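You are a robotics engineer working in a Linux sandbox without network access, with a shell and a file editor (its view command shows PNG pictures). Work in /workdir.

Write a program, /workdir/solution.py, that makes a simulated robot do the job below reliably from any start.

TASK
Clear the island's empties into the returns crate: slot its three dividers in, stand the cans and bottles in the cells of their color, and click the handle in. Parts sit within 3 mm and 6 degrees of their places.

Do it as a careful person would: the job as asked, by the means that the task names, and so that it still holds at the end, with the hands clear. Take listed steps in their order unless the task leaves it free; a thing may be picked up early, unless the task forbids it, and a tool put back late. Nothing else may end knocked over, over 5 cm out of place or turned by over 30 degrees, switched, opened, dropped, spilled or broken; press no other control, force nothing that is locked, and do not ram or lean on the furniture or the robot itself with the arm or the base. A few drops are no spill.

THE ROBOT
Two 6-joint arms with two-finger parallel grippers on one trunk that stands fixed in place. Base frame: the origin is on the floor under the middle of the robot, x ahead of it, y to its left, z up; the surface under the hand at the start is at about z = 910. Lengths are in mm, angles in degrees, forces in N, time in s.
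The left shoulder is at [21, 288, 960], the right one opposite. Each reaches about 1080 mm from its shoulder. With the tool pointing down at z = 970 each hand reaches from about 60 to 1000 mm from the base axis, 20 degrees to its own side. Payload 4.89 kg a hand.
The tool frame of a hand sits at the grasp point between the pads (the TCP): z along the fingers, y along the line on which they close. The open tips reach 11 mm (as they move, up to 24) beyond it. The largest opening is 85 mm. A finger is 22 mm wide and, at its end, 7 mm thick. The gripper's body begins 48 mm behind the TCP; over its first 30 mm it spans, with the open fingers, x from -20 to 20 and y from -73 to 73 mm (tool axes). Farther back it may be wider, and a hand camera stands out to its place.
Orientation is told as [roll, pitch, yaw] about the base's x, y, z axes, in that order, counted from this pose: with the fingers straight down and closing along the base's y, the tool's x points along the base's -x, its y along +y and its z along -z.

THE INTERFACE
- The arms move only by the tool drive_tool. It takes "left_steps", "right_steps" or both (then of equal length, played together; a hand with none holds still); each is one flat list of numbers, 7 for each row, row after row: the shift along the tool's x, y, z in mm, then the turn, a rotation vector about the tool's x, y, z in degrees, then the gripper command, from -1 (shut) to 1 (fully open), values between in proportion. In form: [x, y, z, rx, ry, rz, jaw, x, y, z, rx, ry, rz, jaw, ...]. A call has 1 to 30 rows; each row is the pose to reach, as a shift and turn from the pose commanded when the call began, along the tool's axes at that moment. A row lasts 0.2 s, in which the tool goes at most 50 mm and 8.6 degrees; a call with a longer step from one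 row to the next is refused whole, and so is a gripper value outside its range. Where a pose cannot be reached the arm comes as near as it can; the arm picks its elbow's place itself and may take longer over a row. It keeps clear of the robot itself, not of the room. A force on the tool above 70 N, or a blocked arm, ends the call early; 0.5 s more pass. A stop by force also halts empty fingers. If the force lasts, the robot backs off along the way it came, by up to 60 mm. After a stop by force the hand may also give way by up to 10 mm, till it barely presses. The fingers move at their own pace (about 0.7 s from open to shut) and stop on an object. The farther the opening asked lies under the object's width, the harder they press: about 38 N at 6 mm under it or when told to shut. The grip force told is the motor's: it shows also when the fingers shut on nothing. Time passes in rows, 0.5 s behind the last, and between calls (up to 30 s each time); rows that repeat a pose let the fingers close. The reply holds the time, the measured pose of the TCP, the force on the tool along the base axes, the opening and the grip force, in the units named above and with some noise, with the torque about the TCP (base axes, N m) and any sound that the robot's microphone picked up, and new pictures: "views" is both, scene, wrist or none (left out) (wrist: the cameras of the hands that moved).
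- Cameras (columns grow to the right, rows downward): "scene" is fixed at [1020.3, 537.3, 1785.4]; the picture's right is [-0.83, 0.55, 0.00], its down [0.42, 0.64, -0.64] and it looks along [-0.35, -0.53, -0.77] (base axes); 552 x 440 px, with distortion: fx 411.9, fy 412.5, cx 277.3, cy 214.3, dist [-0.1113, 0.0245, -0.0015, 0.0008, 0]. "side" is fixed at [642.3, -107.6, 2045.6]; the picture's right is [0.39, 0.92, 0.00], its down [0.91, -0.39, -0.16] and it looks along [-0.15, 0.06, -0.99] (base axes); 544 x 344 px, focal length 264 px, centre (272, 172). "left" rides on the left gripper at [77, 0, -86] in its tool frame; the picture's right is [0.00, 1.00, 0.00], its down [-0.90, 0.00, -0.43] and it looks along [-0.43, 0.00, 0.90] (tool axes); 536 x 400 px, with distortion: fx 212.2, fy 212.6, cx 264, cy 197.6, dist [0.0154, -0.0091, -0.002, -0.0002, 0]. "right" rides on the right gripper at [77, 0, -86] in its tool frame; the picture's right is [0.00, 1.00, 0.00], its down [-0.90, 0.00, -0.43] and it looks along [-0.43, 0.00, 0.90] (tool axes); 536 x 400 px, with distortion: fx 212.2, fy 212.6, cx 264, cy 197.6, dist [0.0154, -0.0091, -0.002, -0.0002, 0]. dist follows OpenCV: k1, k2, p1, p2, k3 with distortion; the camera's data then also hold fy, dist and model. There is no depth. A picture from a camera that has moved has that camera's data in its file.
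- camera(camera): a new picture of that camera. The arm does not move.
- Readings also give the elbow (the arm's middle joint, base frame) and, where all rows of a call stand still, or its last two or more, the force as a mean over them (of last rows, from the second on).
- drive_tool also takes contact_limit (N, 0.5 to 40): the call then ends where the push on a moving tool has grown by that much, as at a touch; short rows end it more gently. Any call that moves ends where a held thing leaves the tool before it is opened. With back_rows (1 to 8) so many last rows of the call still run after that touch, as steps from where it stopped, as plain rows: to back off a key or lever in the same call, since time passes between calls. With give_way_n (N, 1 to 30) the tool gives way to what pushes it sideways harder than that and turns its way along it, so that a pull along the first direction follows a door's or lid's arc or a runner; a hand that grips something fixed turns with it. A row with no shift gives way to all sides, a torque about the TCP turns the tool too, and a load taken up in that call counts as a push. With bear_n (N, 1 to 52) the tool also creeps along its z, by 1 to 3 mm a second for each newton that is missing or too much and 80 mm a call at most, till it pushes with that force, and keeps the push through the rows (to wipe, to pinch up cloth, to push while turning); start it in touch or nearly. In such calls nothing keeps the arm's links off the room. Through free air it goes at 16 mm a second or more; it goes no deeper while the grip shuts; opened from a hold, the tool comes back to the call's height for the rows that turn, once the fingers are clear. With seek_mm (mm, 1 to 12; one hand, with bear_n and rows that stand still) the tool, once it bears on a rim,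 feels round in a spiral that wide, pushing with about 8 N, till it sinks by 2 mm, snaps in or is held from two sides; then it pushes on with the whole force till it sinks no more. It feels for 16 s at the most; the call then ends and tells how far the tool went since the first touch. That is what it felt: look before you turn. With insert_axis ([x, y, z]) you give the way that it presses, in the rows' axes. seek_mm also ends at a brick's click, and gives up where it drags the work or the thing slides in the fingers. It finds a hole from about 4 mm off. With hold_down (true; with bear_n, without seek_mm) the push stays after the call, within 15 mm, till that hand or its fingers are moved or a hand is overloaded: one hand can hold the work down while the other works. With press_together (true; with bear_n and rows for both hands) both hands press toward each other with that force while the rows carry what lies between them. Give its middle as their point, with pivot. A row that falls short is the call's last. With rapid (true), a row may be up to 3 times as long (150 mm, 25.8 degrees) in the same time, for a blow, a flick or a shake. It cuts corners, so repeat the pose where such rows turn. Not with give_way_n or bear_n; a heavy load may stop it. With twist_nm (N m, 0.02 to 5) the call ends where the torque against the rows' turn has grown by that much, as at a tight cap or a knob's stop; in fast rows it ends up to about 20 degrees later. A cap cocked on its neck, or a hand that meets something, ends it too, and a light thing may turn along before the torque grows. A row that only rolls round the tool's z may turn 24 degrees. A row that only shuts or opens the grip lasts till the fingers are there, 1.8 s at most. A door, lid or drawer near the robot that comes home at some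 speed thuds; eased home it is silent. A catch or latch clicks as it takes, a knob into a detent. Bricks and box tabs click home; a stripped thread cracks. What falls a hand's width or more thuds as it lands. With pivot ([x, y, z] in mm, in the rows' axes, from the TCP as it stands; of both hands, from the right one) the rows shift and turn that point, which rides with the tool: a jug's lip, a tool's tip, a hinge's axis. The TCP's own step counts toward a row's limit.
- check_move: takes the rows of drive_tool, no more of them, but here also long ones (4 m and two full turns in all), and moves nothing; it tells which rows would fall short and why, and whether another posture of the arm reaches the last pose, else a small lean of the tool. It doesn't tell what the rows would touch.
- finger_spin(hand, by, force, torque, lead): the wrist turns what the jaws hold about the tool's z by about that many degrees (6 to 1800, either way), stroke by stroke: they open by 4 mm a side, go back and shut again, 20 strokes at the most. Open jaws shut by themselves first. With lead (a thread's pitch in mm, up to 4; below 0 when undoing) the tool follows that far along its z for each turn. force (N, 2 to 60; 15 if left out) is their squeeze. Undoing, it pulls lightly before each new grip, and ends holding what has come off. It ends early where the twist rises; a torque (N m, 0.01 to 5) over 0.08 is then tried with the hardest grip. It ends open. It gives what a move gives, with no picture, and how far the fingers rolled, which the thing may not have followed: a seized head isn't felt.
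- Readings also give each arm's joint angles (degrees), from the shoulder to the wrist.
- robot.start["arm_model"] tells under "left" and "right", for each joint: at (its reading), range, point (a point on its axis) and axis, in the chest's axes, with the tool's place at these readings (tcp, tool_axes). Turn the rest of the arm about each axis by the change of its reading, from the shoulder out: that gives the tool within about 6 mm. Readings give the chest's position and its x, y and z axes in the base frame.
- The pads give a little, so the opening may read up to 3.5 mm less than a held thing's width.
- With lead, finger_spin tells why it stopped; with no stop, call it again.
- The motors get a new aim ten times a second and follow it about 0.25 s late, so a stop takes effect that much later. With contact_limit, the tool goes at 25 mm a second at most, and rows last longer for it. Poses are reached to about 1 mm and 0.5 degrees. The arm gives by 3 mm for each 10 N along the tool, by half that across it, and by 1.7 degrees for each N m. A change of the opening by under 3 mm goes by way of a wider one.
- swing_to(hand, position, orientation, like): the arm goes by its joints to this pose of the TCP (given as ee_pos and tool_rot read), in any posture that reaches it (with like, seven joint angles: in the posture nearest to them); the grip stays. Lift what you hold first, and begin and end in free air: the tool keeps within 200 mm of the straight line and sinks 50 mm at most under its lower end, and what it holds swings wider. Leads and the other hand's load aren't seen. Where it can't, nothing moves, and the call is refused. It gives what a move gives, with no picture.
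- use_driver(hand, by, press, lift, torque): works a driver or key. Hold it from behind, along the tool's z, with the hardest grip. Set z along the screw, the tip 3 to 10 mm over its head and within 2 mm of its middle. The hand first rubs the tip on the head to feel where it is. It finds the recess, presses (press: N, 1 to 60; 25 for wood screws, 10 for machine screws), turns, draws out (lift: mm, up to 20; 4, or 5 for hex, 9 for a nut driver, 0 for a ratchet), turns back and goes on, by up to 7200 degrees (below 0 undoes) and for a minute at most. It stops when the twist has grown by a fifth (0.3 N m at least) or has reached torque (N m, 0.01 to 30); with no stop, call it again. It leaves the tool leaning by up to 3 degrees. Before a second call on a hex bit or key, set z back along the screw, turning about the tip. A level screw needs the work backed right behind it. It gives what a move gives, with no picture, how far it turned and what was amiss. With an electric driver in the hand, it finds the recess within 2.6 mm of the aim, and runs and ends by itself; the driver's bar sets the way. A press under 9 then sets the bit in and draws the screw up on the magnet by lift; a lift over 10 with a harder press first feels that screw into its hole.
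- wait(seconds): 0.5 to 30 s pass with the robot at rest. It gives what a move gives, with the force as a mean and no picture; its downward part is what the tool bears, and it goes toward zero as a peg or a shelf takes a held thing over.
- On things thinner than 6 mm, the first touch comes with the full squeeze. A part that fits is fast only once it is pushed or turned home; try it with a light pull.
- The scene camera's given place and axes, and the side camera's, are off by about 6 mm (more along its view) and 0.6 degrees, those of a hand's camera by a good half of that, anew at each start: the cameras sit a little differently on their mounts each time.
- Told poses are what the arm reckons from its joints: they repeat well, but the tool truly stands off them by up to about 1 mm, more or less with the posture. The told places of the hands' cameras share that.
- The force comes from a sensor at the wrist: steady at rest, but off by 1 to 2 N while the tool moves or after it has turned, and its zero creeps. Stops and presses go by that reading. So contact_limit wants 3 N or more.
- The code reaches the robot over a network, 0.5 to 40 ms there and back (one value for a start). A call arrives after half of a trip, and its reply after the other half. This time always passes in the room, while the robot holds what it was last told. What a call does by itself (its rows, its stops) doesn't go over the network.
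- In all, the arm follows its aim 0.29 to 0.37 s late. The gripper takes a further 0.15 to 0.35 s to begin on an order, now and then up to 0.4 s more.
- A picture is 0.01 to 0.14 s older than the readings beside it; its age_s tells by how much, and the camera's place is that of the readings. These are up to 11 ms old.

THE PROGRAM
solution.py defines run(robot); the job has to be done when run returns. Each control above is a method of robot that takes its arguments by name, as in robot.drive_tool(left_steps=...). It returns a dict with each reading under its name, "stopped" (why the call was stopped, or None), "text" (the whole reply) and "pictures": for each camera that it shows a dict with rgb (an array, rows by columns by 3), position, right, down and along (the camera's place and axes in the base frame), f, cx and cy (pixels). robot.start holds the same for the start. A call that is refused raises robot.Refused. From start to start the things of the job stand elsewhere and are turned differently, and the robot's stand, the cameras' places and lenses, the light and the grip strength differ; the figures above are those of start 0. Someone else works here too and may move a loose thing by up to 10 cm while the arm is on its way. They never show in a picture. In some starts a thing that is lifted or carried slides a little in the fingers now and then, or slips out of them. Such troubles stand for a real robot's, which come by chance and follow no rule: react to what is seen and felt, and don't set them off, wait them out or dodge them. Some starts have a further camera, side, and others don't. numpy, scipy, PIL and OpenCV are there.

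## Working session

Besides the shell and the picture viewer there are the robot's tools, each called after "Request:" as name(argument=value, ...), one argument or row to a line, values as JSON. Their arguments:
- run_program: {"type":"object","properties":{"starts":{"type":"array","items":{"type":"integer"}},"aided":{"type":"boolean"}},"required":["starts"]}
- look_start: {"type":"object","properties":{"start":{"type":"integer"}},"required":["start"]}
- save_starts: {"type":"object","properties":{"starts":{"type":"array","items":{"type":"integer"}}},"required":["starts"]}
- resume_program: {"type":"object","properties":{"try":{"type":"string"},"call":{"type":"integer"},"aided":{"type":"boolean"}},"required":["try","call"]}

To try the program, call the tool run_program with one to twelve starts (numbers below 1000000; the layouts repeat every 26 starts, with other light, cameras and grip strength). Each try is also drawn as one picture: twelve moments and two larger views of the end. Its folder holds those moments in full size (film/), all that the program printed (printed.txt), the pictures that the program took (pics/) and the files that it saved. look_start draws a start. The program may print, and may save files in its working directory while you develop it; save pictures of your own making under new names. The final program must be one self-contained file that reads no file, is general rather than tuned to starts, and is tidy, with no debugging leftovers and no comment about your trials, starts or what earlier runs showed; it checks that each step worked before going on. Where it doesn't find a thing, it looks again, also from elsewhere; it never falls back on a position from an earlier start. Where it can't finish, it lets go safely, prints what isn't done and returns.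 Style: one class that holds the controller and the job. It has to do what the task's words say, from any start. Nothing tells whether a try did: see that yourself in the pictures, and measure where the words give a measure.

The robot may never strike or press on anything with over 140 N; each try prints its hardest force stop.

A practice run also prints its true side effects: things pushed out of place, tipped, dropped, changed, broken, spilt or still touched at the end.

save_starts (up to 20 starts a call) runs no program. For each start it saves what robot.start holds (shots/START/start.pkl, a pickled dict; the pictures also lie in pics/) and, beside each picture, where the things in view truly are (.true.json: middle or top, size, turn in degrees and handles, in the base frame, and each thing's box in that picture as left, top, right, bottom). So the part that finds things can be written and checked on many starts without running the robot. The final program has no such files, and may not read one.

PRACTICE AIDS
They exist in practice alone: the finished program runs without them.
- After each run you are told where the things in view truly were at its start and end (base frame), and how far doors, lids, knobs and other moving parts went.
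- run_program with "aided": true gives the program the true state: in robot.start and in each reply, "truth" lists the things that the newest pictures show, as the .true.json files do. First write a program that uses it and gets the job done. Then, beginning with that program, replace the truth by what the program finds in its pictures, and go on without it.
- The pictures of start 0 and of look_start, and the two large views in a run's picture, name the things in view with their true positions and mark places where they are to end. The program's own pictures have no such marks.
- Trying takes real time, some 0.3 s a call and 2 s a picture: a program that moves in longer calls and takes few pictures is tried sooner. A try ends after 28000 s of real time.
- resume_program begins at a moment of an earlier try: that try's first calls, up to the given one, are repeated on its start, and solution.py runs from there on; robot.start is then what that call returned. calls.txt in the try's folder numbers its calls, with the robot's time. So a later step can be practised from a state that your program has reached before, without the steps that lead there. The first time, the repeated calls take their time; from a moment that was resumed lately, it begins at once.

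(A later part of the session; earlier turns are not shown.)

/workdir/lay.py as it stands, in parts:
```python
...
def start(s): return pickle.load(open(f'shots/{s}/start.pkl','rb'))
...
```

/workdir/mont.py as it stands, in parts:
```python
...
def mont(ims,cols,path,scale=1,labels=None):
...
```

```bash
cd /workdir && cat src/b_plan.py exp3.py
```

```text
# ------------------------------------------------------------------------- grips and seats


def grip_at(place, tilt, width, opening, cost):
    """A way to hold a thing: the tool's pose in the thing's frame, leaning about the jaws' line."""
    return Record(pose=pose(place, (0, -tilt, 0)) @ DOWN, width=width, opening=opening,
                  cost=cost + (tilt / 20) ** 2 + max(tilt, 0) / 15)


def grips(kind):
    if kind in DIVIDERS:
        places = (0, -20, 20, -62, 62) if kind == "long" else (-30, 30, -42, 42)
        return [grip_at((x - 8 * np.sin(np.radians(t)), 0, 25), t, 5, 24, abs(x) / 8)
                for x in places for t in range(-40, 41, 10)]
    if kind == "handle":
        lift = lambda t: 24.5 * np.cos(np.radians(t)) + 11 * abs(np.sin(np.radians(t))) - 7
        return [grip_at((x - 20 * np.sin(np.radians(t)), 0, lift(t)), t, 12, 34, abs(x) / 5)
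                for x in (0, -40, 40) for t in range(-50, 51, 10)]
    if kind == "bottle":
        return [grip_at((-8 * np.sin(np.radians(t)), 0, 98 + 8 * np.cos(np.radians(t))), t, 30, 60, 0)
                for t in range(-60, 61, 15)]
    return [grip_at((0, 0, 37), t, 65, OPEN, 0) for t in range(-75, 76, 15)]


def turns_of(kind):
    """The turns about its own z that leave a thing as it is."""
    return [yawed(a) for a in range(0, 360, 15 if kind in ROUND else 180)]


def seats(kind):
    """Where things of this kind belong, in the crate's frame."""
    if kind in ROUND:
        return [pose((COLUMN[kind], s * PITCH / 2, FLOOR + FOOT[kind])) for s in (-1, 1)]
    if kind == "short":
        return [yawed(90, (s * PITCH / 2, 0, FLOOR + FOOT[kind])) for s in (-1, 1)]
    return [pose((0, 0, FLOOR + FOOT[kind] if kind == "long" else POST - 14))]


def entries(kind):
    """Ways into the seat, each as poses of the thing relative to it."""
    if kind == "long":
        return [[yawed(a, (0, 0, 54)), pose((0, 0, 54)), np.eye(4)] for a in (-24, 24)]
    height = {"short": 72, "handle": 32}.get(kind, 76)
    return [[pose((0, 0, height)), np.eye(4)]]


def way_cost(hand, poses, gap, things):
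    return float(tightness(margins(hand, chain(poses, 25.0), gap, things).min(0)))


def reachable(hand, poses):
    return arm_posture(hand, np.asarray(poses))[0].min() >= 0


def pick_options(hand, thing, grip, things):
    """Ways to take the thing with this grip, the cheapest first."""
    options, others = [], without(things, thing)
    for turn in turns_of(thing.kind):
        tool = thing.pose @ turn @ grip.pose
        before, lifted = tool @ pose((0, 0, -60)), shifted(tool, 30 * UP)
        if tool[2, 2] < -0.2 and reachable(hand, [before, tool, lifted]):
            cost = way_cost(hand, [before, tool, lifted], grip.opening, others)
            options.append(Record(cost=cost, turn=turn))
    return sorted((o for o in options if np.isfinite(o.cost)), key=lambda o: o.cost)


def place_options(hand, thing, grip, goals, ways, things):
    """Ways to bring the thing to one of the goals with this grip, the cheapest first."""
    options, others = [], without(things, thing)
    for (number, goal), way, turn in product(enumerate(goals), ways, turns_of(thing.kind)):
        tools = [goal @ step @ turn @ grip.pose for step in way]
        tools.append(tools[-1] @ pose((0, 0, -45)))
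        if tools[-1][2, 2] < -0.2 and reachable(hand, tools):
            cost = way_cost(hand, tools, grip.width + 12, others)
            options.append(Record(cost=cost, turn=turn, goal=number, way=way))
    return sorted((o for o in options if np.isfinite(o.cost)), key=lambda o: o.cost)


def plan_carry(thing, goals, ways, things, hands=HANDS):
    """Ways for one hand to carry the thing to one of the goals, the cheapest first."""
    plans = []
    for grip, hand in product(sorted(grips(thing.kind), key=lambda g: g.cost), hands):
        picks = pick_options(hand, thing, grip, things)
        places = picks and place_options(hand, thing, grip, goals, ways, things)
        if places:
            plans.append(Record(cost=grip.cost + picks[0].cost + places[0].cost, hand=hand,
                                thing=thing, grip=grip, pick=picks[0], place=places[0]))
    return sorted(plans, key=lambda p: p.cost)

import pickle
np.set_printoptions(suppress=True,precision=1,linewidth=200)
class X:
    def __init__(s,robot):
        s.robot=robot; s.now=robot.start; s.gap={h:OPEN for h in HANDS}; s.load={h:None for h in HANDS}; s.pics=[]
        s.things=[]; n=0
        for t in robot.start['truth']:
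            k=s.kind(t); c=np.array(t['centre'])
            if k=='can': k='red' if n<2 else 'green'; n+=1
            if k=='crate': c[2]=910
            if k: s.things.append(make_thing(k,yawed(t['yaw'],c)))
            if k=='long': s.things.append(make_thing('block',s.things[-1].pose@pose((0,-46,-39))))
            if t['name']=='apple': s.things.append(make_thing('island',pose(c-(291,595,34))))
            if t['name']=='apple': s.things.append(make_thing('other',pose(c),[drum(39,-34,34)]))
            if t['name']=='chip bag': s.things.append(make_thing('other',yawed(-14,c),[box((0,0,0),(85,110,40))]))
        s.crate=s.things[0]; s.aim={h:s.tool(h) for h in HANDS}; s.crushed=False
    def kind(s,t): return {'returns crate':'crate','long divider':'long','short divider':'short','handle bar':'handle','empty water bottle':'bottle','soda can':'can'}.get(t['name'])
    def tool(s,h):
        T=pose(s.now[h+'_ee_pos']); T[:3,:3]=Rotation.from_euler('xyz',s.now[h+'_tool_rot'],degrees=True).as_matrix(); return T@DOWN
    def drive(s,h,poses,tag='',base=None,**kw):
        poses=list(poses)
        while poses:
            b=s.aim[h]
            poses=line(b,poses[0],45,8)+poses[1:]
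            part,poses=poses[:30],poses[30:]; rows=[]
            for p in part:
                d=inverse(b)@p; rows+=[*d[:3,3],*turn_of(d),s.gap[h]/42.5-1]
            s.now=r=s.robot.drive_tool(**{h+'_steps':[float(x) for x in rows]},**kw)
            ex={k:v for k,v in r.items() if 'joints allow' not in k and not k.startswith(('left_','right_','chest','stops so','hardest')) and k not in('t','text','stopped','pictures','truth')}
            if tag or ex: print(f"  t{r['t']} {h[0]} {tag} err",s.tool(h)[:3,3]-part[-1][:3,3],turn_of(s.tool(h)@inverse(part[-1])),'F',r[h+'_ft_force'],r[h+'_ft_torque'],'gap',r[h+'_finger_gap'],r[h+'_finger_force'],ex or '')
            s.aim[h]=s.tool(h) if r['stopped'] else part[-1]
            if 'leant' in r['text'] or 'out of reach' in r['text']: raise SystemError('lean')
            if r['stopped']: print('     STOP',r['stopped']); return r['stopped']
    def move(s,h,goal,skip=()):
        th=without(s.things,*skip); o=robot_spheres(OTHER[h],s.tool(OTHER[h]))
        r=find_route(h,s.tool(h),goal,lambda P:margins(h,P,min(85,s.now[h+'_finger_gap']),th,s.load[h],o))
        if r is None: print('NO ROUTE',margins(h,[s.tool(h),goal],min(85,s.now[h+'_finger_gap']),th,s.load[h],o)); return 'no route'
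        return s.drive(h,r+[goal]*3)
    def jaw(s,h,g,tag=''): s.gap[h]=g; s.drive(h,[s.aim[h]],tag)
    def grip(s,h,t,limit=11,g0=64):
        if t.kind not in('red','green'): return s.jaw(h,0,'shut')
        o=[]
        for g in np.arange(g0,55,-1.):
            s.jaw(h,g); o.append((float(g),s.now[h+'_finger_gap'],s.now[h+'_finger_force'],s.now.get('heard','')))
            if s.now[h+'_finger_force']>limit or s.now.get('heard'): break
        print('   grip',o)
    def look(s,c,tag,thing=None):
        r=s.robot.camera(camera=c); p=r['pictures'][c]; p.update(cam=c,truth=r['truth'],tag=tag,now={k:v for k,v in s.now.items() if k not in('pictures','truth')},kind=thing and thing.kind)
        s.pics.append(p)
        for th in [s.crate]+([thing] if thing else []):
            c_=[t for t in r['truth'] if s.kind(t)==th.kind or (s.kind(t)=='can' and th.kind in('red','green'))]
            if not c_:
                if th is thing: print('  ',tag,'not seen')
                continue
            t=min(c_,key=lambda t:norm(t['centre']-th.pose[:3,3])); c0=np.array(t['centre'])
            if th is s.crate: c0[2]=910
            new=yawed(t['yaw'] if th.kind not in ROUND else yaw_of(th.pose),c0)
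            if th is not s.crate and abs(wrap(yaw_of(new)-yaw_of(th.pose)))>90: new=new@yawed(180)
            d=inverse(th.pose)@new
            if th is thing or norm(d[:3,3])>0.1: print('  ',tag,th.kind,'off',d[:3,3],'%.1f'%yaw_of(d),'tilt',t['tilt'],'!!!!' if norm(d[:3,3])>3.5 or t['tilt']>2 else '',t if t['tilt']>10 else '')
            th.pose=new; th.tilt=t['tilt']
    def carry(s,p,seat):
        h,t,g=p.hand,p.thing,p.grip; o=OTHER[h]
        print(t.kind,h,'tilt',round(np.degrees(np.arcsin(g.pose[0,2]))),'t',s.now['t'])
        park=PARK[o]
        if apart(s.tool(o),park)[0]>20: s.move(o,park)
        s.gap[h]=g.opening
        T=lambda:t.pose@p.pick.turn@g.pose
        if s.move(h,T()@pose((0,0,-90))) and s.move(h,T()@pose((0,0,-60))): return 'fail'
        old=t.pose; s.look(h,'pre',t)
        if apart(old,t.pose)[0]>10: return 'again'
        s.drive(h,line(s.tool(h),T()@pose((0,0,-45))))
        st=s.drive(h,line(s.tool(h),T(),5),'down',contact_limit=8)
        if st: s.drive(h,line(s.tool(h),T()@pose((0,0,-80)))); s.look(h,'blocked',t); return 'again'
        s.grip(h,t); held=inverse(s.tool(h))@t.pose
        if s.now[h+'_finger_gap']<1: s.jaw(h,g.opening); s.drive(h,line(s.tool(h),T()@pose((0,0,-80)))); s.look(h,'missed',t); return 'again'
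        s.drive(h,line(s.tool(h),shifted(s.tool(h),30*UP),8),'lift')
        t.pose=s.tool(h)@held; s.look(h,'lifted',t)
        pts=apply(held,SKIN[t.kind]); s.load[h]=np.c_[pts,np.zeros(len(pts))]
        held=inverse(g.pose); Q=lambda k:s.crate.pose@seat@p.place.way[k]@p.place.turn@inverse(held)
        st=s.move(h,Q(0),[t]); t.pose=s.tool(h)@held
        s.look(h,'hover',t)
        if st or s.now[h+'_finger_gap']<1:
            print('LOST',st,s.tool(h)[:3,3]); s.now=s.robot.wait(seconds=3); print(s.now['text'][-200:]); s.look('scene','lost',t); s.look(h,'lost',t); s.load[h]=None; assert st!='no route'; return 'fail' if t.tilt>10 else 'again'
        d=inverse(s.tool(h))@t.pose
        if norm(d[:3,3]-held[:3,3])>2: held[:3,3]=d[:3,3]
        s.drive(h,[Q(0)]*2,'trim')
        for k in range(1,len(p.place.way)):
            st=s.drive(h,line(s.tool(h),Q(k),4,2)+[Q(k)]*2,'in',contact_limit=8)
        if t.kind not in ROUND:
            t.pose=s.tool(h)@held; s.look(h,'in',t)
            if not st or s.tool(h)[2,3]-Q(-1)[2,3]<16: s.drive(h,line(s.tool(h),shifted(Q(-1),-10*UP),1.5),'press',contact_limit=25)
        if t.kind=='red' and not s.crushed: s.crushed=True; s.grip(h,t,50,s.gap[h]-1)
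        if t.kind=='handle':
            s.drive(h,line(s.tool(h),shifted(Q(-1),-18*UP),1.5),'press2',contact_limit=25); t.pose=s.crate.pose@seat; s.look(h,'pressed',t)
            s.drive(h,[s.tool(h)]*2,'relax')
        s.load[h]=None; s.jaw(h,g.width+12,'open'); t.pose=s.crate.pose@seat
        s.drive(h,line(s.tool(h),s.tool(h)@pose((0,0,-45)),10)+[s.tool(h)@pose((0,0,-45))]*2); s.look(h,'done',t)
    def run(s):
        for k in ['long','short','green','red','bottle','handle']:
            free=seats(k); todo=[t for t in s.things if t.kind==k]; n=0
            while todo:
                P=sorted([p for t in todo for p in plan_carry(t,[s.crate.pose@x for x in free],entries(k),s.things)[:1]],key=lambda p:p.cost)
                if not P: print(k,'no plan'); break
                p=P[-1] if k in ROUND else P[0]; n+=1
                if s.carry(p,free[p.place.goal])!='again' or n>4: free.pop(p.place.goal); todo=without(todo,p.thing)
def run(robot):
    x=X(robot)
    try: x.run()
    except Exception as e: print('EXC',repr(e))
    finally: pickle.dump(x.pics,open('pics.pkl','wb')); print('\n'*3000)
```

```bash
cd /workdir && for f in lay.py mont.py vt.py tw.py t1.py t2.py m1.py; do echo "### $f"; cat $f; done; cat shots/0/pics/*scene.true.json | head -c 3000; ls shots/0 shots/0/pics
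```

```text
### lay.py
import json,pickle,glob,sys
import numpy as np
def truth(s):
    T=[]
    for c in ['scene','side','left','right']:
        try: t=json.load(open(f'shots/{s}/pics/000_{c}.true.json'))['things']
        except: continue
        for x in t:
            if not any(y['name']==x['name'] and y['centre']==x['centre'] for y in T): T.append(x)
    return T
def start(s): return pickle.load(open(f'shots/{s}/start.pkl','rb'))
if __name__=='__main__':
  for s in range(40):
    d=start(s)
    print('==',s,list(d['pictures']),d['left_ee_pos'],d['right_ee_pos'],d['chest position'],d['pictures']['scene']['position'],d['pictures']['scene']['f'],d['pictures']['scene']['rgb'].shape,d['pictures']['left']['f'],d['pictures']['left']['rgb'].shape)
    if s>27: continue
    print('   '+'; '.join(f"{x['name'].split()[-1] if 'div' not in x['name'] else x['name'][:4]} {[int(v) for v in x['centre']]} {x.get('yaw','') if x['name'].split()[-1] not in ('can','bottle','apple') else ''}{' TILT' if x.get('tilt',0) else ''}" for x in truth(s) if 'cap' not in x['name']))
### mont.py
import cv2,numpy as np
def mont(ims,cols,path,scale=1,labels=None):
    ims=[cv2.resize(i,None,fx=scale,fy=scale,interpolation=cv2.INTER_CUBIC if scale>1 else cv2.INTER_AREA) if scale!=1 else i.copy() for i in ims]
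    h=max(i.shape[0] for i in ims);w=max(i.shape[1] for i in ims)
    rows=-(-len(ims)//cols)
    M=np.zeros((rows*h,cols*w,3),np.uint8)
    for k,i in enumerate(ims):
        i=np.ascontiguousarray(i)
        if i.ndim==2: i=cv2.cvtColor(i,cv2.COLOR_GRAY2RGB)
        if labels: cv2.putText(i,str(labels[k]),(3,14),0,.5,(255,255,0),1)
        M[k//cols*h:k//cols*h+i.shape[0],k%cols*w:k%cols*w+i.shape[1]]=i
    cv2.imwrite(path,M[...,::-1])
### vt.py
import numpy as np, cv2, pickle
from scipy.optimize import least_squares
from base import *
from mont import mont
np.set_printoptions(suppress=True,linewidth=200,precision=2)
class Cam:
    def __init__(s,p,m=np.zeros(6)):
        R=np.array([p['right'],p['down'],p['along']]).T; u,_,v=np.linalg.svd(R); R=u@v
        s.o=np.array(p['position'])+R@m[:3]; s.R=R@Rot.from_rotvec(m[3:6],degrees=True).as_matrix()
        s.K=np.array([[p['f'],0,p['cx']],[0,p.get('fy',p['f']),p['cy']],[0,0,1.]]); s.d=np.array(p.get('dist',np.zeros(5)),float); s.rgb=p['rgb']
        if len(m)>6: s.K[0,0]+=m[6];s.K[1,1]+=m[6]+m[7];s.K[0,2]+=m[8];s.K[1,2]+=m[9]
        if len(m)>10: s.d[0]+=m[10]/100
    def px(s,X):
        X=np.asarray(X,float); q=(X-s.o)@s.R; x=q[...,0]/q[...,2]; y=q[...,1]/q[...,2]; r=np.minimum(x*x+y*y,3); k1,k2,p1,p2,_=s.d
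        g=1+k1*r+k2*r*r
        return np.stack([(x*g+2*p1*x*y+p2*(r+2*x*x))*s.K[0,0]+s.K[0,2],(y*g+p1*(r+2*y*y)+2*p2*x*y)*s.K[1,1]+s.K[1,2]],-1)
    def ray(s,uv):
        q=cv2.undistortPoints(np.asarray(uv,float).reshape(-1,1,2),s.K,s.d)[:,0]
        return np.c_[q,np.ones(len(q))]@s.R.T
    def atz(s,uv,z):
        r=s.ray(uv); return s.o+r*((z-s.o[2])/r[:,2:])
    def rect(s,O,U,V,ur,vr,res,grid=10,gam=.7):
        u=np.arange(*ur,res);v=np.arange(*vr,res)
        X=np.array(O)+u[None,:,None]*np.array(U)+v[:,None,None]*np.array(V)
        m=s.px(X).astype('f4'); im=cv2.remap(s.rgb,m[...,0],m[...,1],cv2.INTER_CUBIC)
        im=(255*(im/255.)**gam).astype('uint8')
        if grid:
            for a in np.arange(np.ceil(ur[0]/grid)*grid,ur[1],grid):
                x=int(round((a-ur[0])/res)); cv2.putText(im,'%d'%a,(x-8,10),0,.35,(255,255,0),1)
                for b in np.arange(np.ceil(vr[0]/grid)*grid,vr[1],grid):
                    y=int(round((b-vr[0])/res)); cv2.drawMarker(im,(x,y),(0,255,255),cv2.MARKER_CROSS,4); cv2.putText(im,'%d'%b,(0,y+4),0,.35,(255,255,0),1)
        return im
def edge(cam,X,N,w,F):
    t=np.linspace(-w,w,41); m=cam.px(X[:,None]+t[None,:,None]*N[:,None]).astype('f4')
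    S=cv2.remap(F,m[...,0],m[...,1],cv2.INTER_CUBIC); a=S[:,:5].mean(1);b=S[:,-5:].mean(1); d=b-a
    al=((S-a[:,None])*d[:,None]).sum(-1)/(d*d).sum(-1)[:,None].clip(1e-6)
    off=w-2*w*al.mean(1)
    ok=(np.linalg.norm(d,axis=1)>20)&(m.min((1,2))>1)&(m[...,0].max(1)<534)&(m[...,1].max(1)<228)
    return off,ok
### tw.py
from lay import *
def world(S,s):
    T=truth(s); W=[]; n=0
    for t in T:
        k={'returns crate':'crate','long divider':'long','short divider':'short','handle bar':'handle','empty water bottle':'bottle','soda can':'can'}.get(t['name'])
        c=np.array(t['centre'])
        if k=='can': k='red' if n<2 else 'green'; n+=1
        if k=='crate': c[2]=910
        if k: W.append(S.make_thing(k,S.yawed(t['yaw'],c)))
        if k=='long': W.append(S.make_thing('block',W[-1].pose@S.pose((0,-46,-39))))
        if t['name']=='apple': W.append(S.make_thing('island',S.pose(c-(291,595,34))))
        if t['name']=='apple': W.append(S.make_thing('other',S.pose(c),[S.drum(39,-34,34)]))
        if t['name']=='chip bag': W.append(S.make_thing('other',S.yawed(-14,c),[S.box((0,0,0),(85,110,40))]))
    return W
### t1.py
import types,time,sys
from tw import *
S=types.ModuleType('S'); exec(open('src/a_geom.py').read()+open('src/b_plan.py').read(),S.__dict__)
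for s in range(int(sys.argv[1]),26,2):
    W=world(S,s); C=W[0]; out=[]; t0=time.time()
    for kinds in (['long'],['short'],['green'],['red'],['bottle'],['handle']):
        k=kinds[0]; free=S.seats(k); todo=[t for t in W if t.kind==k]
        while todo:
            P=sorted([p for t in todo for p in S.plan_carry(t,[C.pose@x for x in free],S.entries(k),W)[:1]],key=lambda p:p.cost)
            if P:
                p=P[-1] if k in S.ROUND else P[0]; t=p.thing; g=p.place.goal; tilt=round(np.degrees(np.arcsin(p.grip.pose[0,2])))
                out.append(f"{k[:3]}:{p.hand[0]}{tilt:+d}{'/%d'%p.grip.pose[0,3] if k in('long','handle') else ''}({p.pick.cost:.0f},{p.place.cost:.0f})")
            else: t=todo[0]; g=0; out.append(k.upper()+':NONE')
            t.pose=C.pose@free.pop(g); todo=S.without(todo,t)
    print(s,' '.join(out),'%.0fs'%(time.time()-t0),flush=True)
### t2.py
import types,re
from tw import *
np.set_printoptions(suppress=True,precision=1,linewidth=200)
S=types.ModuleType('S'); exec(open('src/a_geom.py').read()+open('src/b_plan.py').read(),S.__dict__)
W=world(S,7); P=pickle.load(open('runs/007_start7/pics.pkl','rb'))[-1]['now']
T=S.pose(P['left_ee_pos']); T[:3,:3]=S.Rotation.from_euler('xyz',P['left_tool_rot'],degrees=True).as_matrix(); T=T@S.DOWN
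sl,c=S.arm_posture('left',T[None]); print('elbow',c[0,10],P['left_elbow'])
T=S.shifted(T@S.pose((0,0,90)),(0.4,0,8.2))
sl,c=S.arm_posture('left',T[None]); print(sl)
E,F=c[0,10],c[0,15]; a=S.unit(F-E); n=S.unit(c[0,9]-c[0,8]); u=np.cross(a,n)
for sx in(-1,1):
  for x in (116,124):
    for y in(-18,18): X=S.apply(W[0].pose,[sx*x,y,217])-E; print('post along,inward,perp',X@a,X@n,X@u) if abs(X@n)<130 else 0
B=np.array([374,151,1114])-S.SHOULDER['left']; a=S.unit(E-S.SHOULDER['left']); print('bottle',B@a,B@n,B@np.cross(a,n))
### m1.py
from vt import *
P=pickle.load(open('runs/004_start16/pics.pkl','rb'))
I=[17,18,19,20,21,22,23,24,25,26,28,29,30]
a=np.arange(32)*np.pi/16; N=np.c_[np.cos(a),np.sin(a),0*a]
for nm in (6,11):
  x=np.r_[721,63,918,83,77,76,24,np.zeros(nm)]
  def cen(x,i,j): return x[:3]+Rz(x[3])@[i*x[4],j*x[5],0]
  for w in (12,9,6,5,4,4):
    obs=[]
    for k in I:
        c=Cam(P[k],x[7:]); F=P[k]['rgb'].astype('f4')
        for i in(-1,0,1):
            for j in(-.5,.5):
                X=cen(x,i,j)+x[6]*N; off,ok=edge(c,X,N,w,F)
                if ok.sum()>29: obs.append((k,i,j,c.px(X+off[:,None]*N)[ok]))
    def res(x):
        C={k:Cam(P[k],x[7:]) for k in I}
        return np.concatenate([np.linalg.norm(C[k].atz(uv,x[2])-cen(x,i,j),axis=1)-x[6] for k,i,j,uv in obs])
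    r=least_squares(res,x,loss='cauchy',f_scale=w/12); x=r.x; print(len(obs),x,np.median(abs(r.fun)))
  np.save(f'xl{nm}.npy',x)
{"time_s": 0.0, "things": [{"name": "returns crate", "centre": [690.0, 106.0, 1018.0], "size": [248.0, 169.0, 217.0], "yaw": 102.0, "tilt": 0, "foot_top_z": [910.0, 1127.0], "box": [231, 187, 354, 331]}, {"name": "long divider", "centre": [653.0, -218.0, 949.0], "size": [230.0, 5.0, 62.0], "yaw": 90.0, "tilt": 0, "foot_top_z": [918.0, 980.0], "box": [218, 152, 257, 198]}, {"name": "short divider", "centre": [723.0, -218.0, 949.0], "size": [151.0, 5.0, 62.0], "yaw": 90.0, "tilt": 0, "foot_top_z": [918.0, 980.0], "box": [203, 169, 232, 216]}, {"name": "short divider", "centre": [688.0, -218.0, 949.0], "size": [151.0, 5.0, 62.0], "yaw": 90.0, "tilt": 0, "foot_top_z": [918.0, 980.0], "box": [214, 163, 242, 211]}, {"name": "soda can", "centre": [980.0, -23.0, 971.0], "size": [66.0, 64.0, 122.0], "yaw": 147.0, "tilt": 0, "foot_top_z": [910.0, 1032.0], "box": [138, 256, 176, 304]}, {"name": "soda can", "centre": [795.0, 376.0, 971.0], "size": [66.0, 64.0, 122.0], "yaw": -28.0, "tilt": 0, "foot_top_z": [910.0, 1032.0], "box": [307, 359, 345, 407]}, {"name": "soda can", "centre": [541.0, -110.0, 971.0], "size": [66.0, 64.0, 122.0], "yaw": -143.0, "tilt": 0, "foot_top_z": [910.0, 1032.0], "box": [280, 161, 305, 206]}, {"name": "soda can", "centre": [663.0, 414.0, 971.0], "size": [66.0, 64.0, 122.0], "yaw": 107.0, "tilt": 0, "foot_top_z": [910.0, 1032.0], "box": [367, 338, 410, 387]}, {"name": "empty water bottle", "centre": [332.0, -117.0, 1010.0], "size": [64.0, 62.0, 201.0], "yaw": -22.0, "tilt": 0, "foot_top_z": [910.0, 1111.0], "box": [336, 120, 364, 177]}, {"name": "empty water bottle", "centre": [553.0, -232.0, 1010.0], "size": [64.0, 62.0, 201.0],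 "yaw": -110.0, "tilt": 0, "foot_top_z": [910.0, 1111.0], "box": [253, 127, 276, 182]}, {"name": "handle bar", "centre": [755.0, -219.0, 927.0], "size": [264.0, 22.0, 18.0], "yaw": 90.0, "tilt": 0, "foot_top_z": [918.0, 936.0], "box": [185, 171, 233, 236]}, {"name": "bottle cap", "centre": [553.0, -232.0, 1108.0], "size": [30.0, 30.0, 12.0], "yaw": -110.0, "tilt": 0, "foot_top_z": [1102.0, 1114.0], "box": [259, 119, 270, 128]}, {"name": "bottle cap", "centre": [332.0, -117.0, 1108.0], "size": [30.0, 30.0, 12.0], "yaw": -22.0, "tilt": 0, "foot_top_z": [1102.0, 1114.0], "box": [349, 114, 361, 123]}, {"name": "apple", "centre": [511.0, 91.0, 944.0], "size": [77.0, 78.0, 68.0], "yaw": 120.0, "tilt": 0, "foot_top_z": [910.0, 978.0], "box": [330, 218, 360, 248]}, {"name": "chip bag", "centre": [505.0, 275.0, 945.0], "corners": [[396.0, 188.0, 928.0], [557.0, 146.0, 938.0], [618.0, 362.0, 937.0], [448.0, 393.0, 953.0]], "top_z": 986.0, "box": [343, 242, 448, 339]}, {"name": "slotted block", "centre": [699.0, -218.0, 922.0], "size": [150.0, 133.0, 24.0], "yaw": 90.0, "tilt": 0, "foot_top_z": [910.0, 934.0], "box": [193, 175, 249, 224]}]}shots/0:
pics
start.pkl

shots/0/pics:
000_left.json
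000_left.png
000_left.true.json
000_right.json
000_right.png
000_right.true.json
000_scene.json
000_scene.png
000_scene.true.json
000_side.json
000_side.png
000_side.true.json
```

View /workdir/start0/pics/000_scene.png

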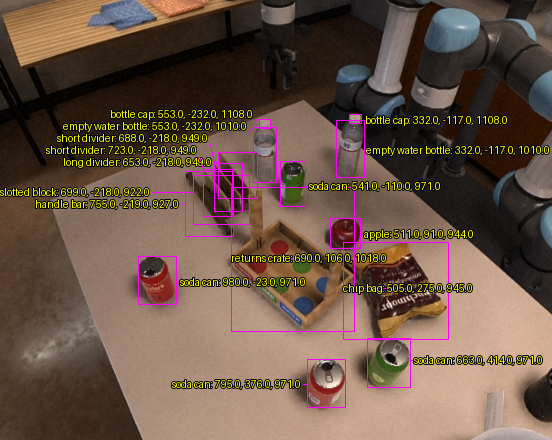

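```bash
cd /workdir && python -c "
from lay import *; from mont import mont
ims=[];L=[]
for s in (8,15,19):
    d=start(s)
    for c in ('scene','side','left','right'): ims.append(d['pictures'][c]['rgb']); L.append(f'{s} {c}')
mont(ims,4,'v/a.png',.9,L)
for s in range(0,40,3):
    d=start(s); print(s,[(c,p['rgb'].shape[:2],p['f']) for c,p in d['pictures'].items()], d['pictures']['scene']['position'])
"; python lay.py | grep -v == | cut -c1-520 | head -26 | sed 's/, /,/g' | awk '{print NR-1 $0}' | sed 's/,10[01][08]\]/]/g; s/,971\]/]/g; s/,949\]/]/g; s/shor[^;]*; //g'
```

```text
0 [('scene', (440, 552), 411.9), ('right', (400, 536), 212.2), ('left', (400, 536), 212.2), ('side', (344, 544), 263.9)] [1020.3  537.3 1785.4]
3 [('scene', (440, 552), 417.1), ('right', (400, 536), 212.2), ('left', (400, 536), 212.2), ('side', (344, 544), 353.8)] [ 879.5  701.3 1830.9]
6 [('scene', (440, 552), 382.6), ('right', (400, 536), 212.2), ('left', (400, 536), 212.2), ('side', (344, 544), 419.4)] [ 958.2 -411.5 1919.1]
9 [('scene', (440, 552), 490.0), ('right', (400, 536), 212.2), ('left', (400, 536), 212.2), ('side', (344, 544), 246.5)] [1347.6 -787.1 2004.9]
12 [('scene', (440, 552), 434.3), ('right', (400, 536), 212.2), ('left', (400, 536), 212.2), ('side', (344, 544), 303.7)] [1092.2  502.1 1817.7]
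15 [('scene', (440, 552), 360.6), ('right', (400, 536), 212.2), ('left', (400, 536), 212.2), ('side', (344, 544), 276.1)] [1058.6 -331.8 1794.1]
18 [('scene', (440, 552), 405.6), ('right', (400, 536), 212.2), ('left', (400, 536), 212.2), ('side', (344, 544), 301.1)] [1033.7  355.5 1784.5]
21 [('scene', (440, 552), 408.5), ('right', (400, 536), 212.2), ('left', (400, 536), 212.2), ('side', (344, 544), 318.8)] [ 796.8  792.  1865.9]
24 [('scene', (440, 552), 373.3), ('right', (400, 536), 212.2), ('left', (400, 536), 212.2), ('side', (344, 544), 405.7)] [1029.  -502.2 1760.6]
27 [('scene', (440, 552), 540.9), ('right', (400, 536), 212.2), ('left', (400, 536), 212.2), ('side', (344, 544), 290.8)] [ 842.3 -537.3 2171.9]
30 [('scene', (440, 552), 401.4), ('right', (400, 536), 212.2), ('left', (400, 536), 212.2), ('side', (344, 544), 275.5)] [ 854.3 -447.1 1842.2]
33 [('scene', (440, 552), 397.3), ('right', (400, 536), 212.2), ('left', (400, 536), 212.2), ('side', (344, 544), 317.9)] [ 931.1 -565.2 1696.6]
36 [('scene', (440, 552), 388.0), ('right', (400, 536), 212.2), ('left', (400, 536), 212.2), ('side', (344, 544), 331.8)] [1190.7  161.6 1818.7]
39 [('scene', (440, 552), 407.5), ('right', (400, 536), 212.2), ('left', (400, 536), 212.2), ('side', (344, 544), 298.5)] [ 804.1 -358.4 1871.9]
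0   crate [690,106] 102.0; long [653,-218] 90.0; can [980,-23] ; can [795,376] ; can [541,-110] ; can [663,414] ; bottle [332,-117] ; bottle [553,-232] ; bar [755,-219,927] 90.0; apple [511,91,944] ; bag [505,275,945] ; block [699,-218,922] 90.0
1   crate [625,184] 93.0; long [629,-133] 79.0; can [832,-135] ; can [827,311] ; can [402,-5] ; can [619,408] ; bottle [290,27] ; bottle [511,-49] ; bar [781,110,919] 99.0; apple [461,191,944] ; bag [455,375,945] ; block [674,-142,922] 79.0
2   crate [633,205] 94.0; long [592,-175] 102.0; can [813,160] ; can [925,192] ; can [550,17] ; can [700,545] ; bottle [259,132] ; bottle [386,-51] ; bar [822,-69,919] 57.0; apple [461,191,944] ; bag [455,375,945] ; block [637,-166,922] 102.0
3   crate [740,170] 90.0; long [694,-140] 69.0; can [819,493] ; can [947,100] ; can [406,94] ; can [933,254] ; bottle [539,40] ; bottle [522,-154] ; bar [789,-177,927] 69.0; bag [555,375,945] ; apple [561,191,944] ; block [737,-157,922] 69.0
4   crate [701,149] 88.0; long [675,-162] 79.0; can [855,12] ; can [835,394] ; can [565,-194] ; can [631,344] ; bottle [354,39] ; bottle [590,-39] ; bar [776,-181,927] 79.0; bag [505,325,945] ; apple [511,141,944] ; block [721,-171,922] 79.0
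5   crate [680,106] 96.0; long [672,-226] 104.0; can [850,200] ; can [747,319] ; can [544,-137] ; can [635,353] ; bottle [434,-121] ; bottle [470,-2] ; bar [897,-103,919] -79.0; apple [511,141,944] ; bag [505,325,945] ; block [718,-215,922] 104.0
6   crate [746,110] 93.0; long [650,-168] 54.0; can [877,310] ; can [932,78] ; can [403,-67] ; can [724,331] ; bottle [405,61] ; bottle [438,-177] ; bar [901,-177,919] -134.0; bag [555,275,945] ; apple [561,92,944] ; block [687,-195,922] 54.0
7   crate [699,139] 73.0; long [664,-158] 77.0; can [929,17] ; can [730,578] ; can [472,-1] ; can [786,371] ; bottle [374,151] ; bottle [474,-106] ; bar [763,-181,927] 77.0; apple [511,141,944] ; bag [505,325,945] ; block [709,-168,922] 77.0
8   crate [748,80] 90.0; long [754,-267] 96.0; can [670,288] ; can [908,184] ; can [636,-115] ; can [807,421] ; bottle [633,-252] ; bottle [451,-105] ; bar [989,-15,919] -172.0; bag [555,275,945] ; apple [561,91,944] 
9   crate [797,28] 69.0; long [645,-305] 115.0; can [954,233] ; can [846,420] ; can [463,-158] ; can [675,237] ; bottle [427,17] ; bottle [586,-75] ; bar [894,-345,919] 112.0; bag [555,225,945] ; apple [561,41,944] ; block [687,-286,922] 115.0
10   crate [769,212] 170.0; long [596,-100] 76.0; can [920,-72] ; can [770,399] ; can [448,-127] ; can [468,549] ; bottle [303,131] ; bottle [562,118] ; bar [696,-124,927] 76.0; apple [461,191,944] ; bag [455,375,945] ; block [642,-111,922] 76.0
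11   crate [722,22] 104.0; long [681,-317] 115.0; can [921,-157] ; can [660,443] ; can [480,-123] ; can [860,229] ; bottle [568,-335] ; bottle [537,-249] ; bar [774,-275,927] 115.0; apple [511,41,944] ; bag [505,225,945] ; block [723,-298,922] 115.0
12   crate [676,163] 87.0; long [740,-137] 70.0; can [907,217] ; can [901,68] ; can [497,-14] ; can [784,421] ; bottle [405,4] ; bottle [537,-129] ; bar [836,-171,927] 70.0; bag [505,325,945] ; apple [511,141,944] ; block [784,-152,922] 70.0
13   crate [630,236] 96.0; long [568,-70] 85.0; can [854,274] ; can [906,415] ; can [265,275] ; can [678,496] ; bottle [316,153] ; bottle [462,-66] ; bar [811,-60,919] -100.0; apple [461,241,944] ; bag [455,425,945] ; block [614,-75,922] 85.0
14   crate [748,180] 90.0; long [691,-117] 92.0; can [996,106] ; can [750,378] ; can [386,61] ; can [789,485] ; bottle [585,-41] ; bottle [925,230] ; bar [793,-113,927] 92.0; apple [561,191,944] ; bag [555,375,945] ; block [737,-115,922] 92.0
15   crate [639,211] 85.0; long [581,-64] 118.0; can [841,279] ; can [658,494] ; can [455,117] ; can [633,639] ; bottle [243,243] ; bottle [823,108] ; bar [924,-2,919] -94.0; bag [455,425,945] ; apple [461,241,944] ; block [622,-42,922] 118.0
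16   crate [721,63] 83.0; long [696,-201] 81.0; can [888,268] ; can [763,409] ; can [445,-127] ; can [688,526] ; bottle [310,103] ; bottle [539,-30] ; bar [936,-102,919] -63.0; apple [511,91,944] ; bag [505,275,945] 
17   crate [628,174] 84.0; long [591,-163] 101.0; can [839,-63] ; can [866,295] ; can [469,-56] ; can [733,400] ; bottle [338,-11] ; bottle [445,64] ; bar [691,-143,927] 101.0; apple [461,191,944] ; block [637,-154,922] 101.0; bag [455,375,945] 
18   crate [681,27] 91.0; long [759,-241] 88.0; can [843,224] ; can [714,232] ; can [496,-276] ; can [690,379] ; bottle [304,-55] ; bottle [493,-98] ; bar [630,-277,919] -79.0; bag [505,225,945] ; apple [511,41,944] ; block [805,-242,922] 88.0
19   crate [1061,258] 137.0; long [782,-89] 73.0; can [759,404] ; can [733,283] ; can [592,79] ; can [851,513] ; bottle [742,88] ; bottle [399,127] ; bar [880,-119,927] 73.0; apple [611,242,944] ; bag [605,425,945] 
20   crate [727,99] 95.0; long [732,-209] 87.0; can [982,-160] ; can [972,384] ; can [568,-37] ; can [851,328] ; bottle [436,207] ; bottle [639,-128] ; bar [834,-213,927] 87.0; apple [561,141,944] ; bag [555,325,945] ; block [778,-211,922] 87.0
21   crate [637,150] 88.0; long [582,-150] 89.0; can [853,151] ; can [738,525] ; can [465,-4] ; can [756,387] ; bottle [353,-124] ; bottle [298,85] ; bar [862,-98,919] 130.0; block [629,-151,922] 89.0; apple [461,191,944] ; bag [455,375,945] 
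22   crate [783,52] 6.0; long [789,-245] 84.0; can [992,-156] ; can [723,262] ; can [681,-298] ; can [701,431] ; bottle [379,-188] ; bottle [622,-175] ; bar [890,-256,927] 84.0; apple [561,42,944] ; bag [555,225,945] ; block [835,-250,922] 84.0
23   crate [679,172] 93.0; long [693,-153] 88.0; can [941,-98] ; can [764,393] ; can [381,-17] ; can [838,140] ; bottle [559,-78] ; bottle [554,-274] ; bar [373,-105,919] 177.0; apple [511,142,944] ; bag [505,325,945] 
24   crate [666,137] 90.0; long [730,-232] 115.0; can [897,36] ; can [875,271] ; can [493,-165] ; can [560,461] ; bottle [359,149] ; bottle [605,-121] ; bar [823,-189,927] 115.0; apple [511,141,944] ; bag [505,325,945] ; block [772,-212,922] 115.0
25   crate [692,15] 102.0; long [659,-299] 107.0; can [873,-63] ; can [892,190] ; can [458,-276] ; can [713,353] ; bottle [477,-94] ; bottle [561,-190] ; bar [757,-270,927] 107.0; apple [511,41,944] ; block [704,-286,922] 107.0; bag [505,225,945] 
```

View /workdir/v/a.png

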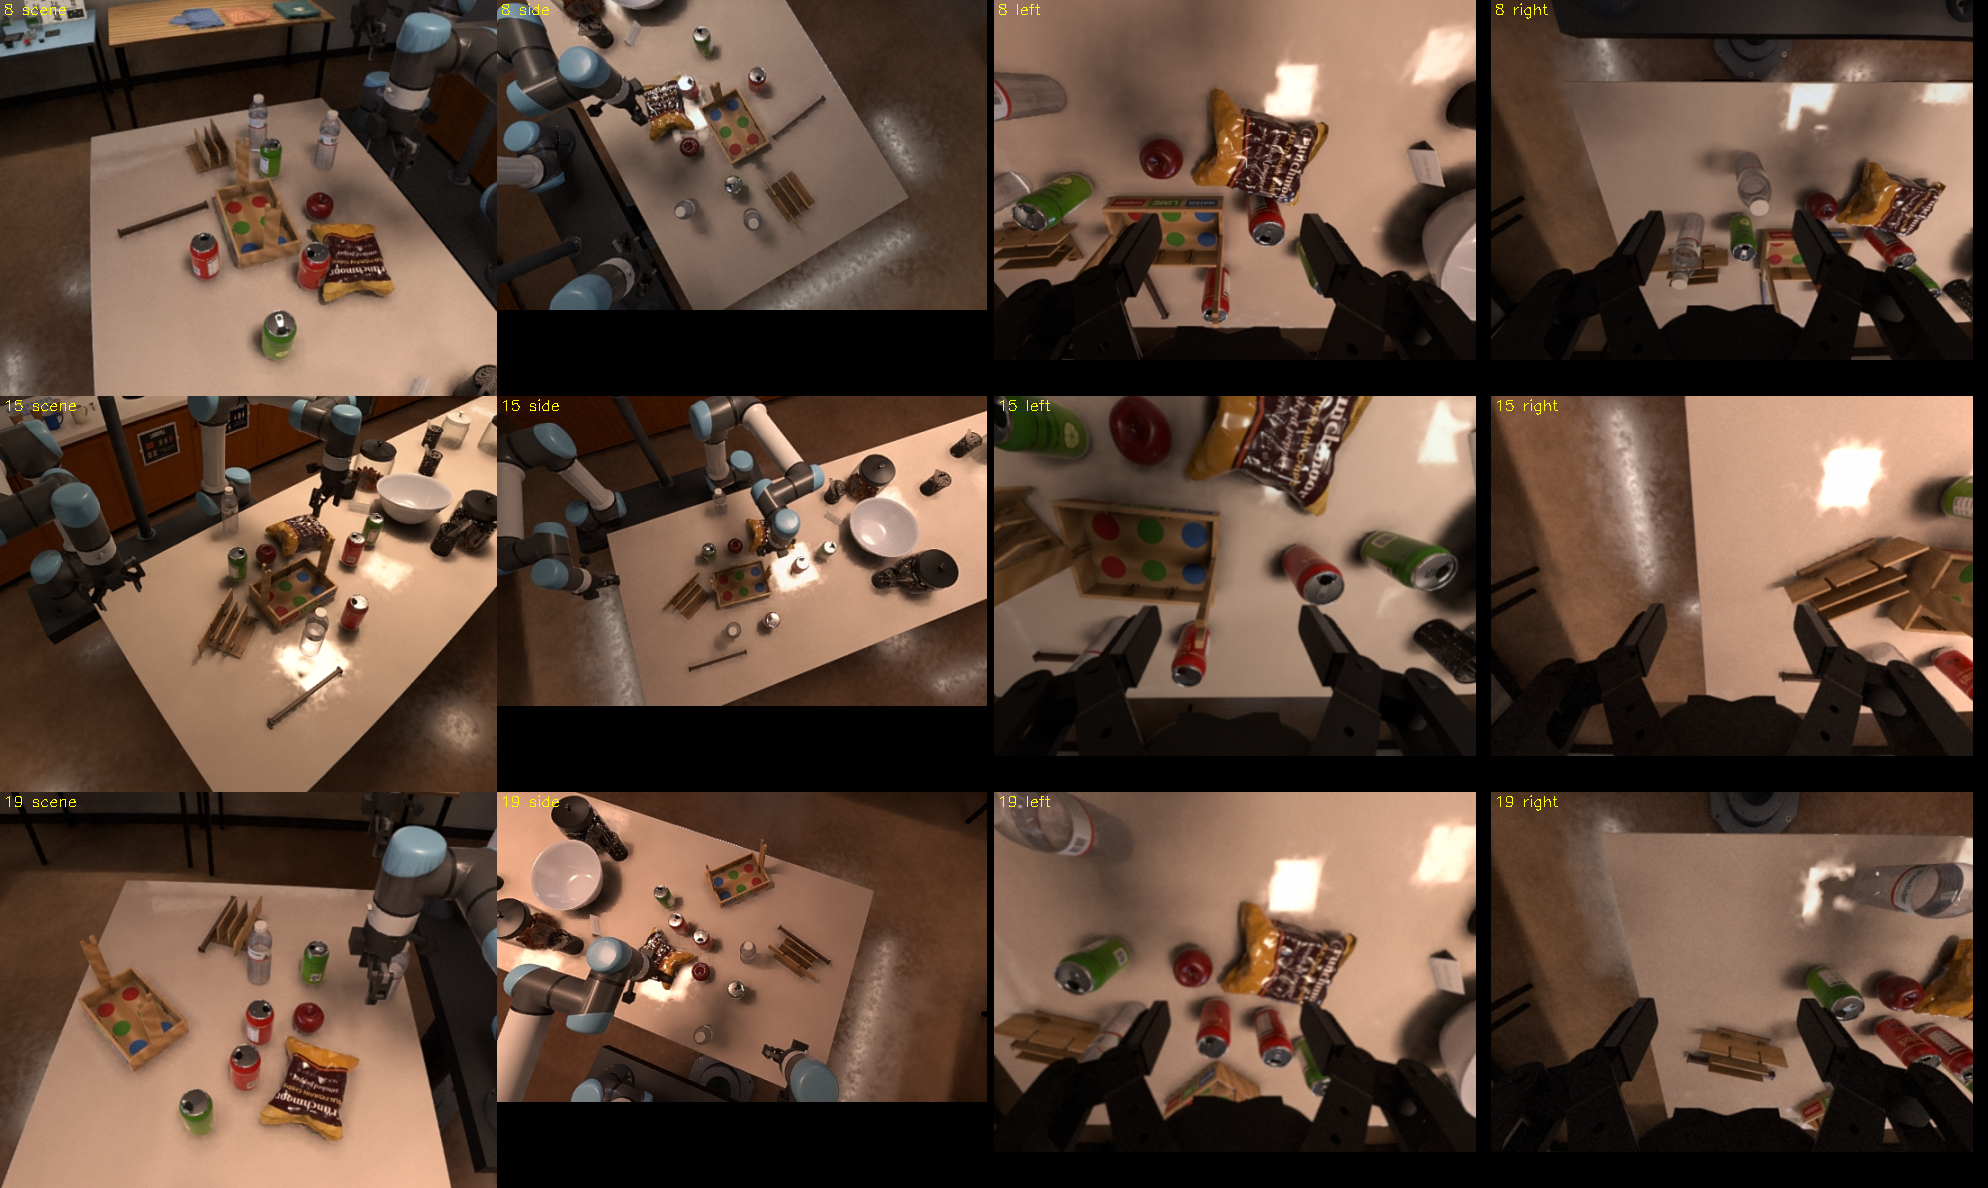

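```bash
cd /workdir && python -c "
import pickle; from mont import mont
import numpy as np
P=pickle.load(open('runs/007_start5/pics.pkl','rb'))
print([(i,p['tag'],p['kind']) for i,p in enumerate(P)])
sel=[p for p in P if p['tag'] in('pre','hover','done') and p['kind'] in ('long','short','handle')][:12]
mont([(255*(p['rgb']/255)**.75).astype('uint8') for p in sel],3,'v/a.png',1,[p['kind']+' '+p['tag'] for p in sel])
"
```

```text
[(0, 'pre', 'long'), (1, 'lifted', 'long'), (2, 'hover', 'long'), (3, 'in', 'long'), (4, 'done', 'long'), (5, 'pre', 'short'), (6, 'lifted', 'short'), (7, 'hover', 'short'), (8, 'in', 'short'), (9, 'done', 'short'), (10, 'pre', 'short'), (11, 'lifted', 'short'), (12, 'hover', 'short'), (13, 'in', 'short'), (14, 'done', 'short'), (15, 'pre', 'green'), (16, 'lifted', 'green'), (17, 'hover', 'green'), (18, 'done', 'green'), (19, 'pre', 'green'), (20, 'lifted', 'green'), (21, 'hover', 'green'), (22, 'done', 'green'), (23, 'pre', 'red'), (24, 'lifted', 'red'), (25, 'hover', 'red'), (26, 'done', 'red'), (27, 'pre', 'red'), (28, 'lifted', 'red'), (29, 'hover', 'red'), (30, 'done', 'red'), (31, 'pre', 'bottle'), (32, 'lifted', 'bottle'), (33, 'hover', 'bottle'), (34, 'done', 'bottle'), (35, 'pre', 'bottle'), (36, 'lifted', 'bottle'), (37, 'hover', 'bottle'), (38, 'done', 'bottle'), (39, 'pre', 'handle'), (40, 'lifted', 'handle'), (41, 'hover', 'handle'), (42, 'in', 'handle'), (43, 'pressed', 'handle'), (44, 'done', 'handle')]
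```

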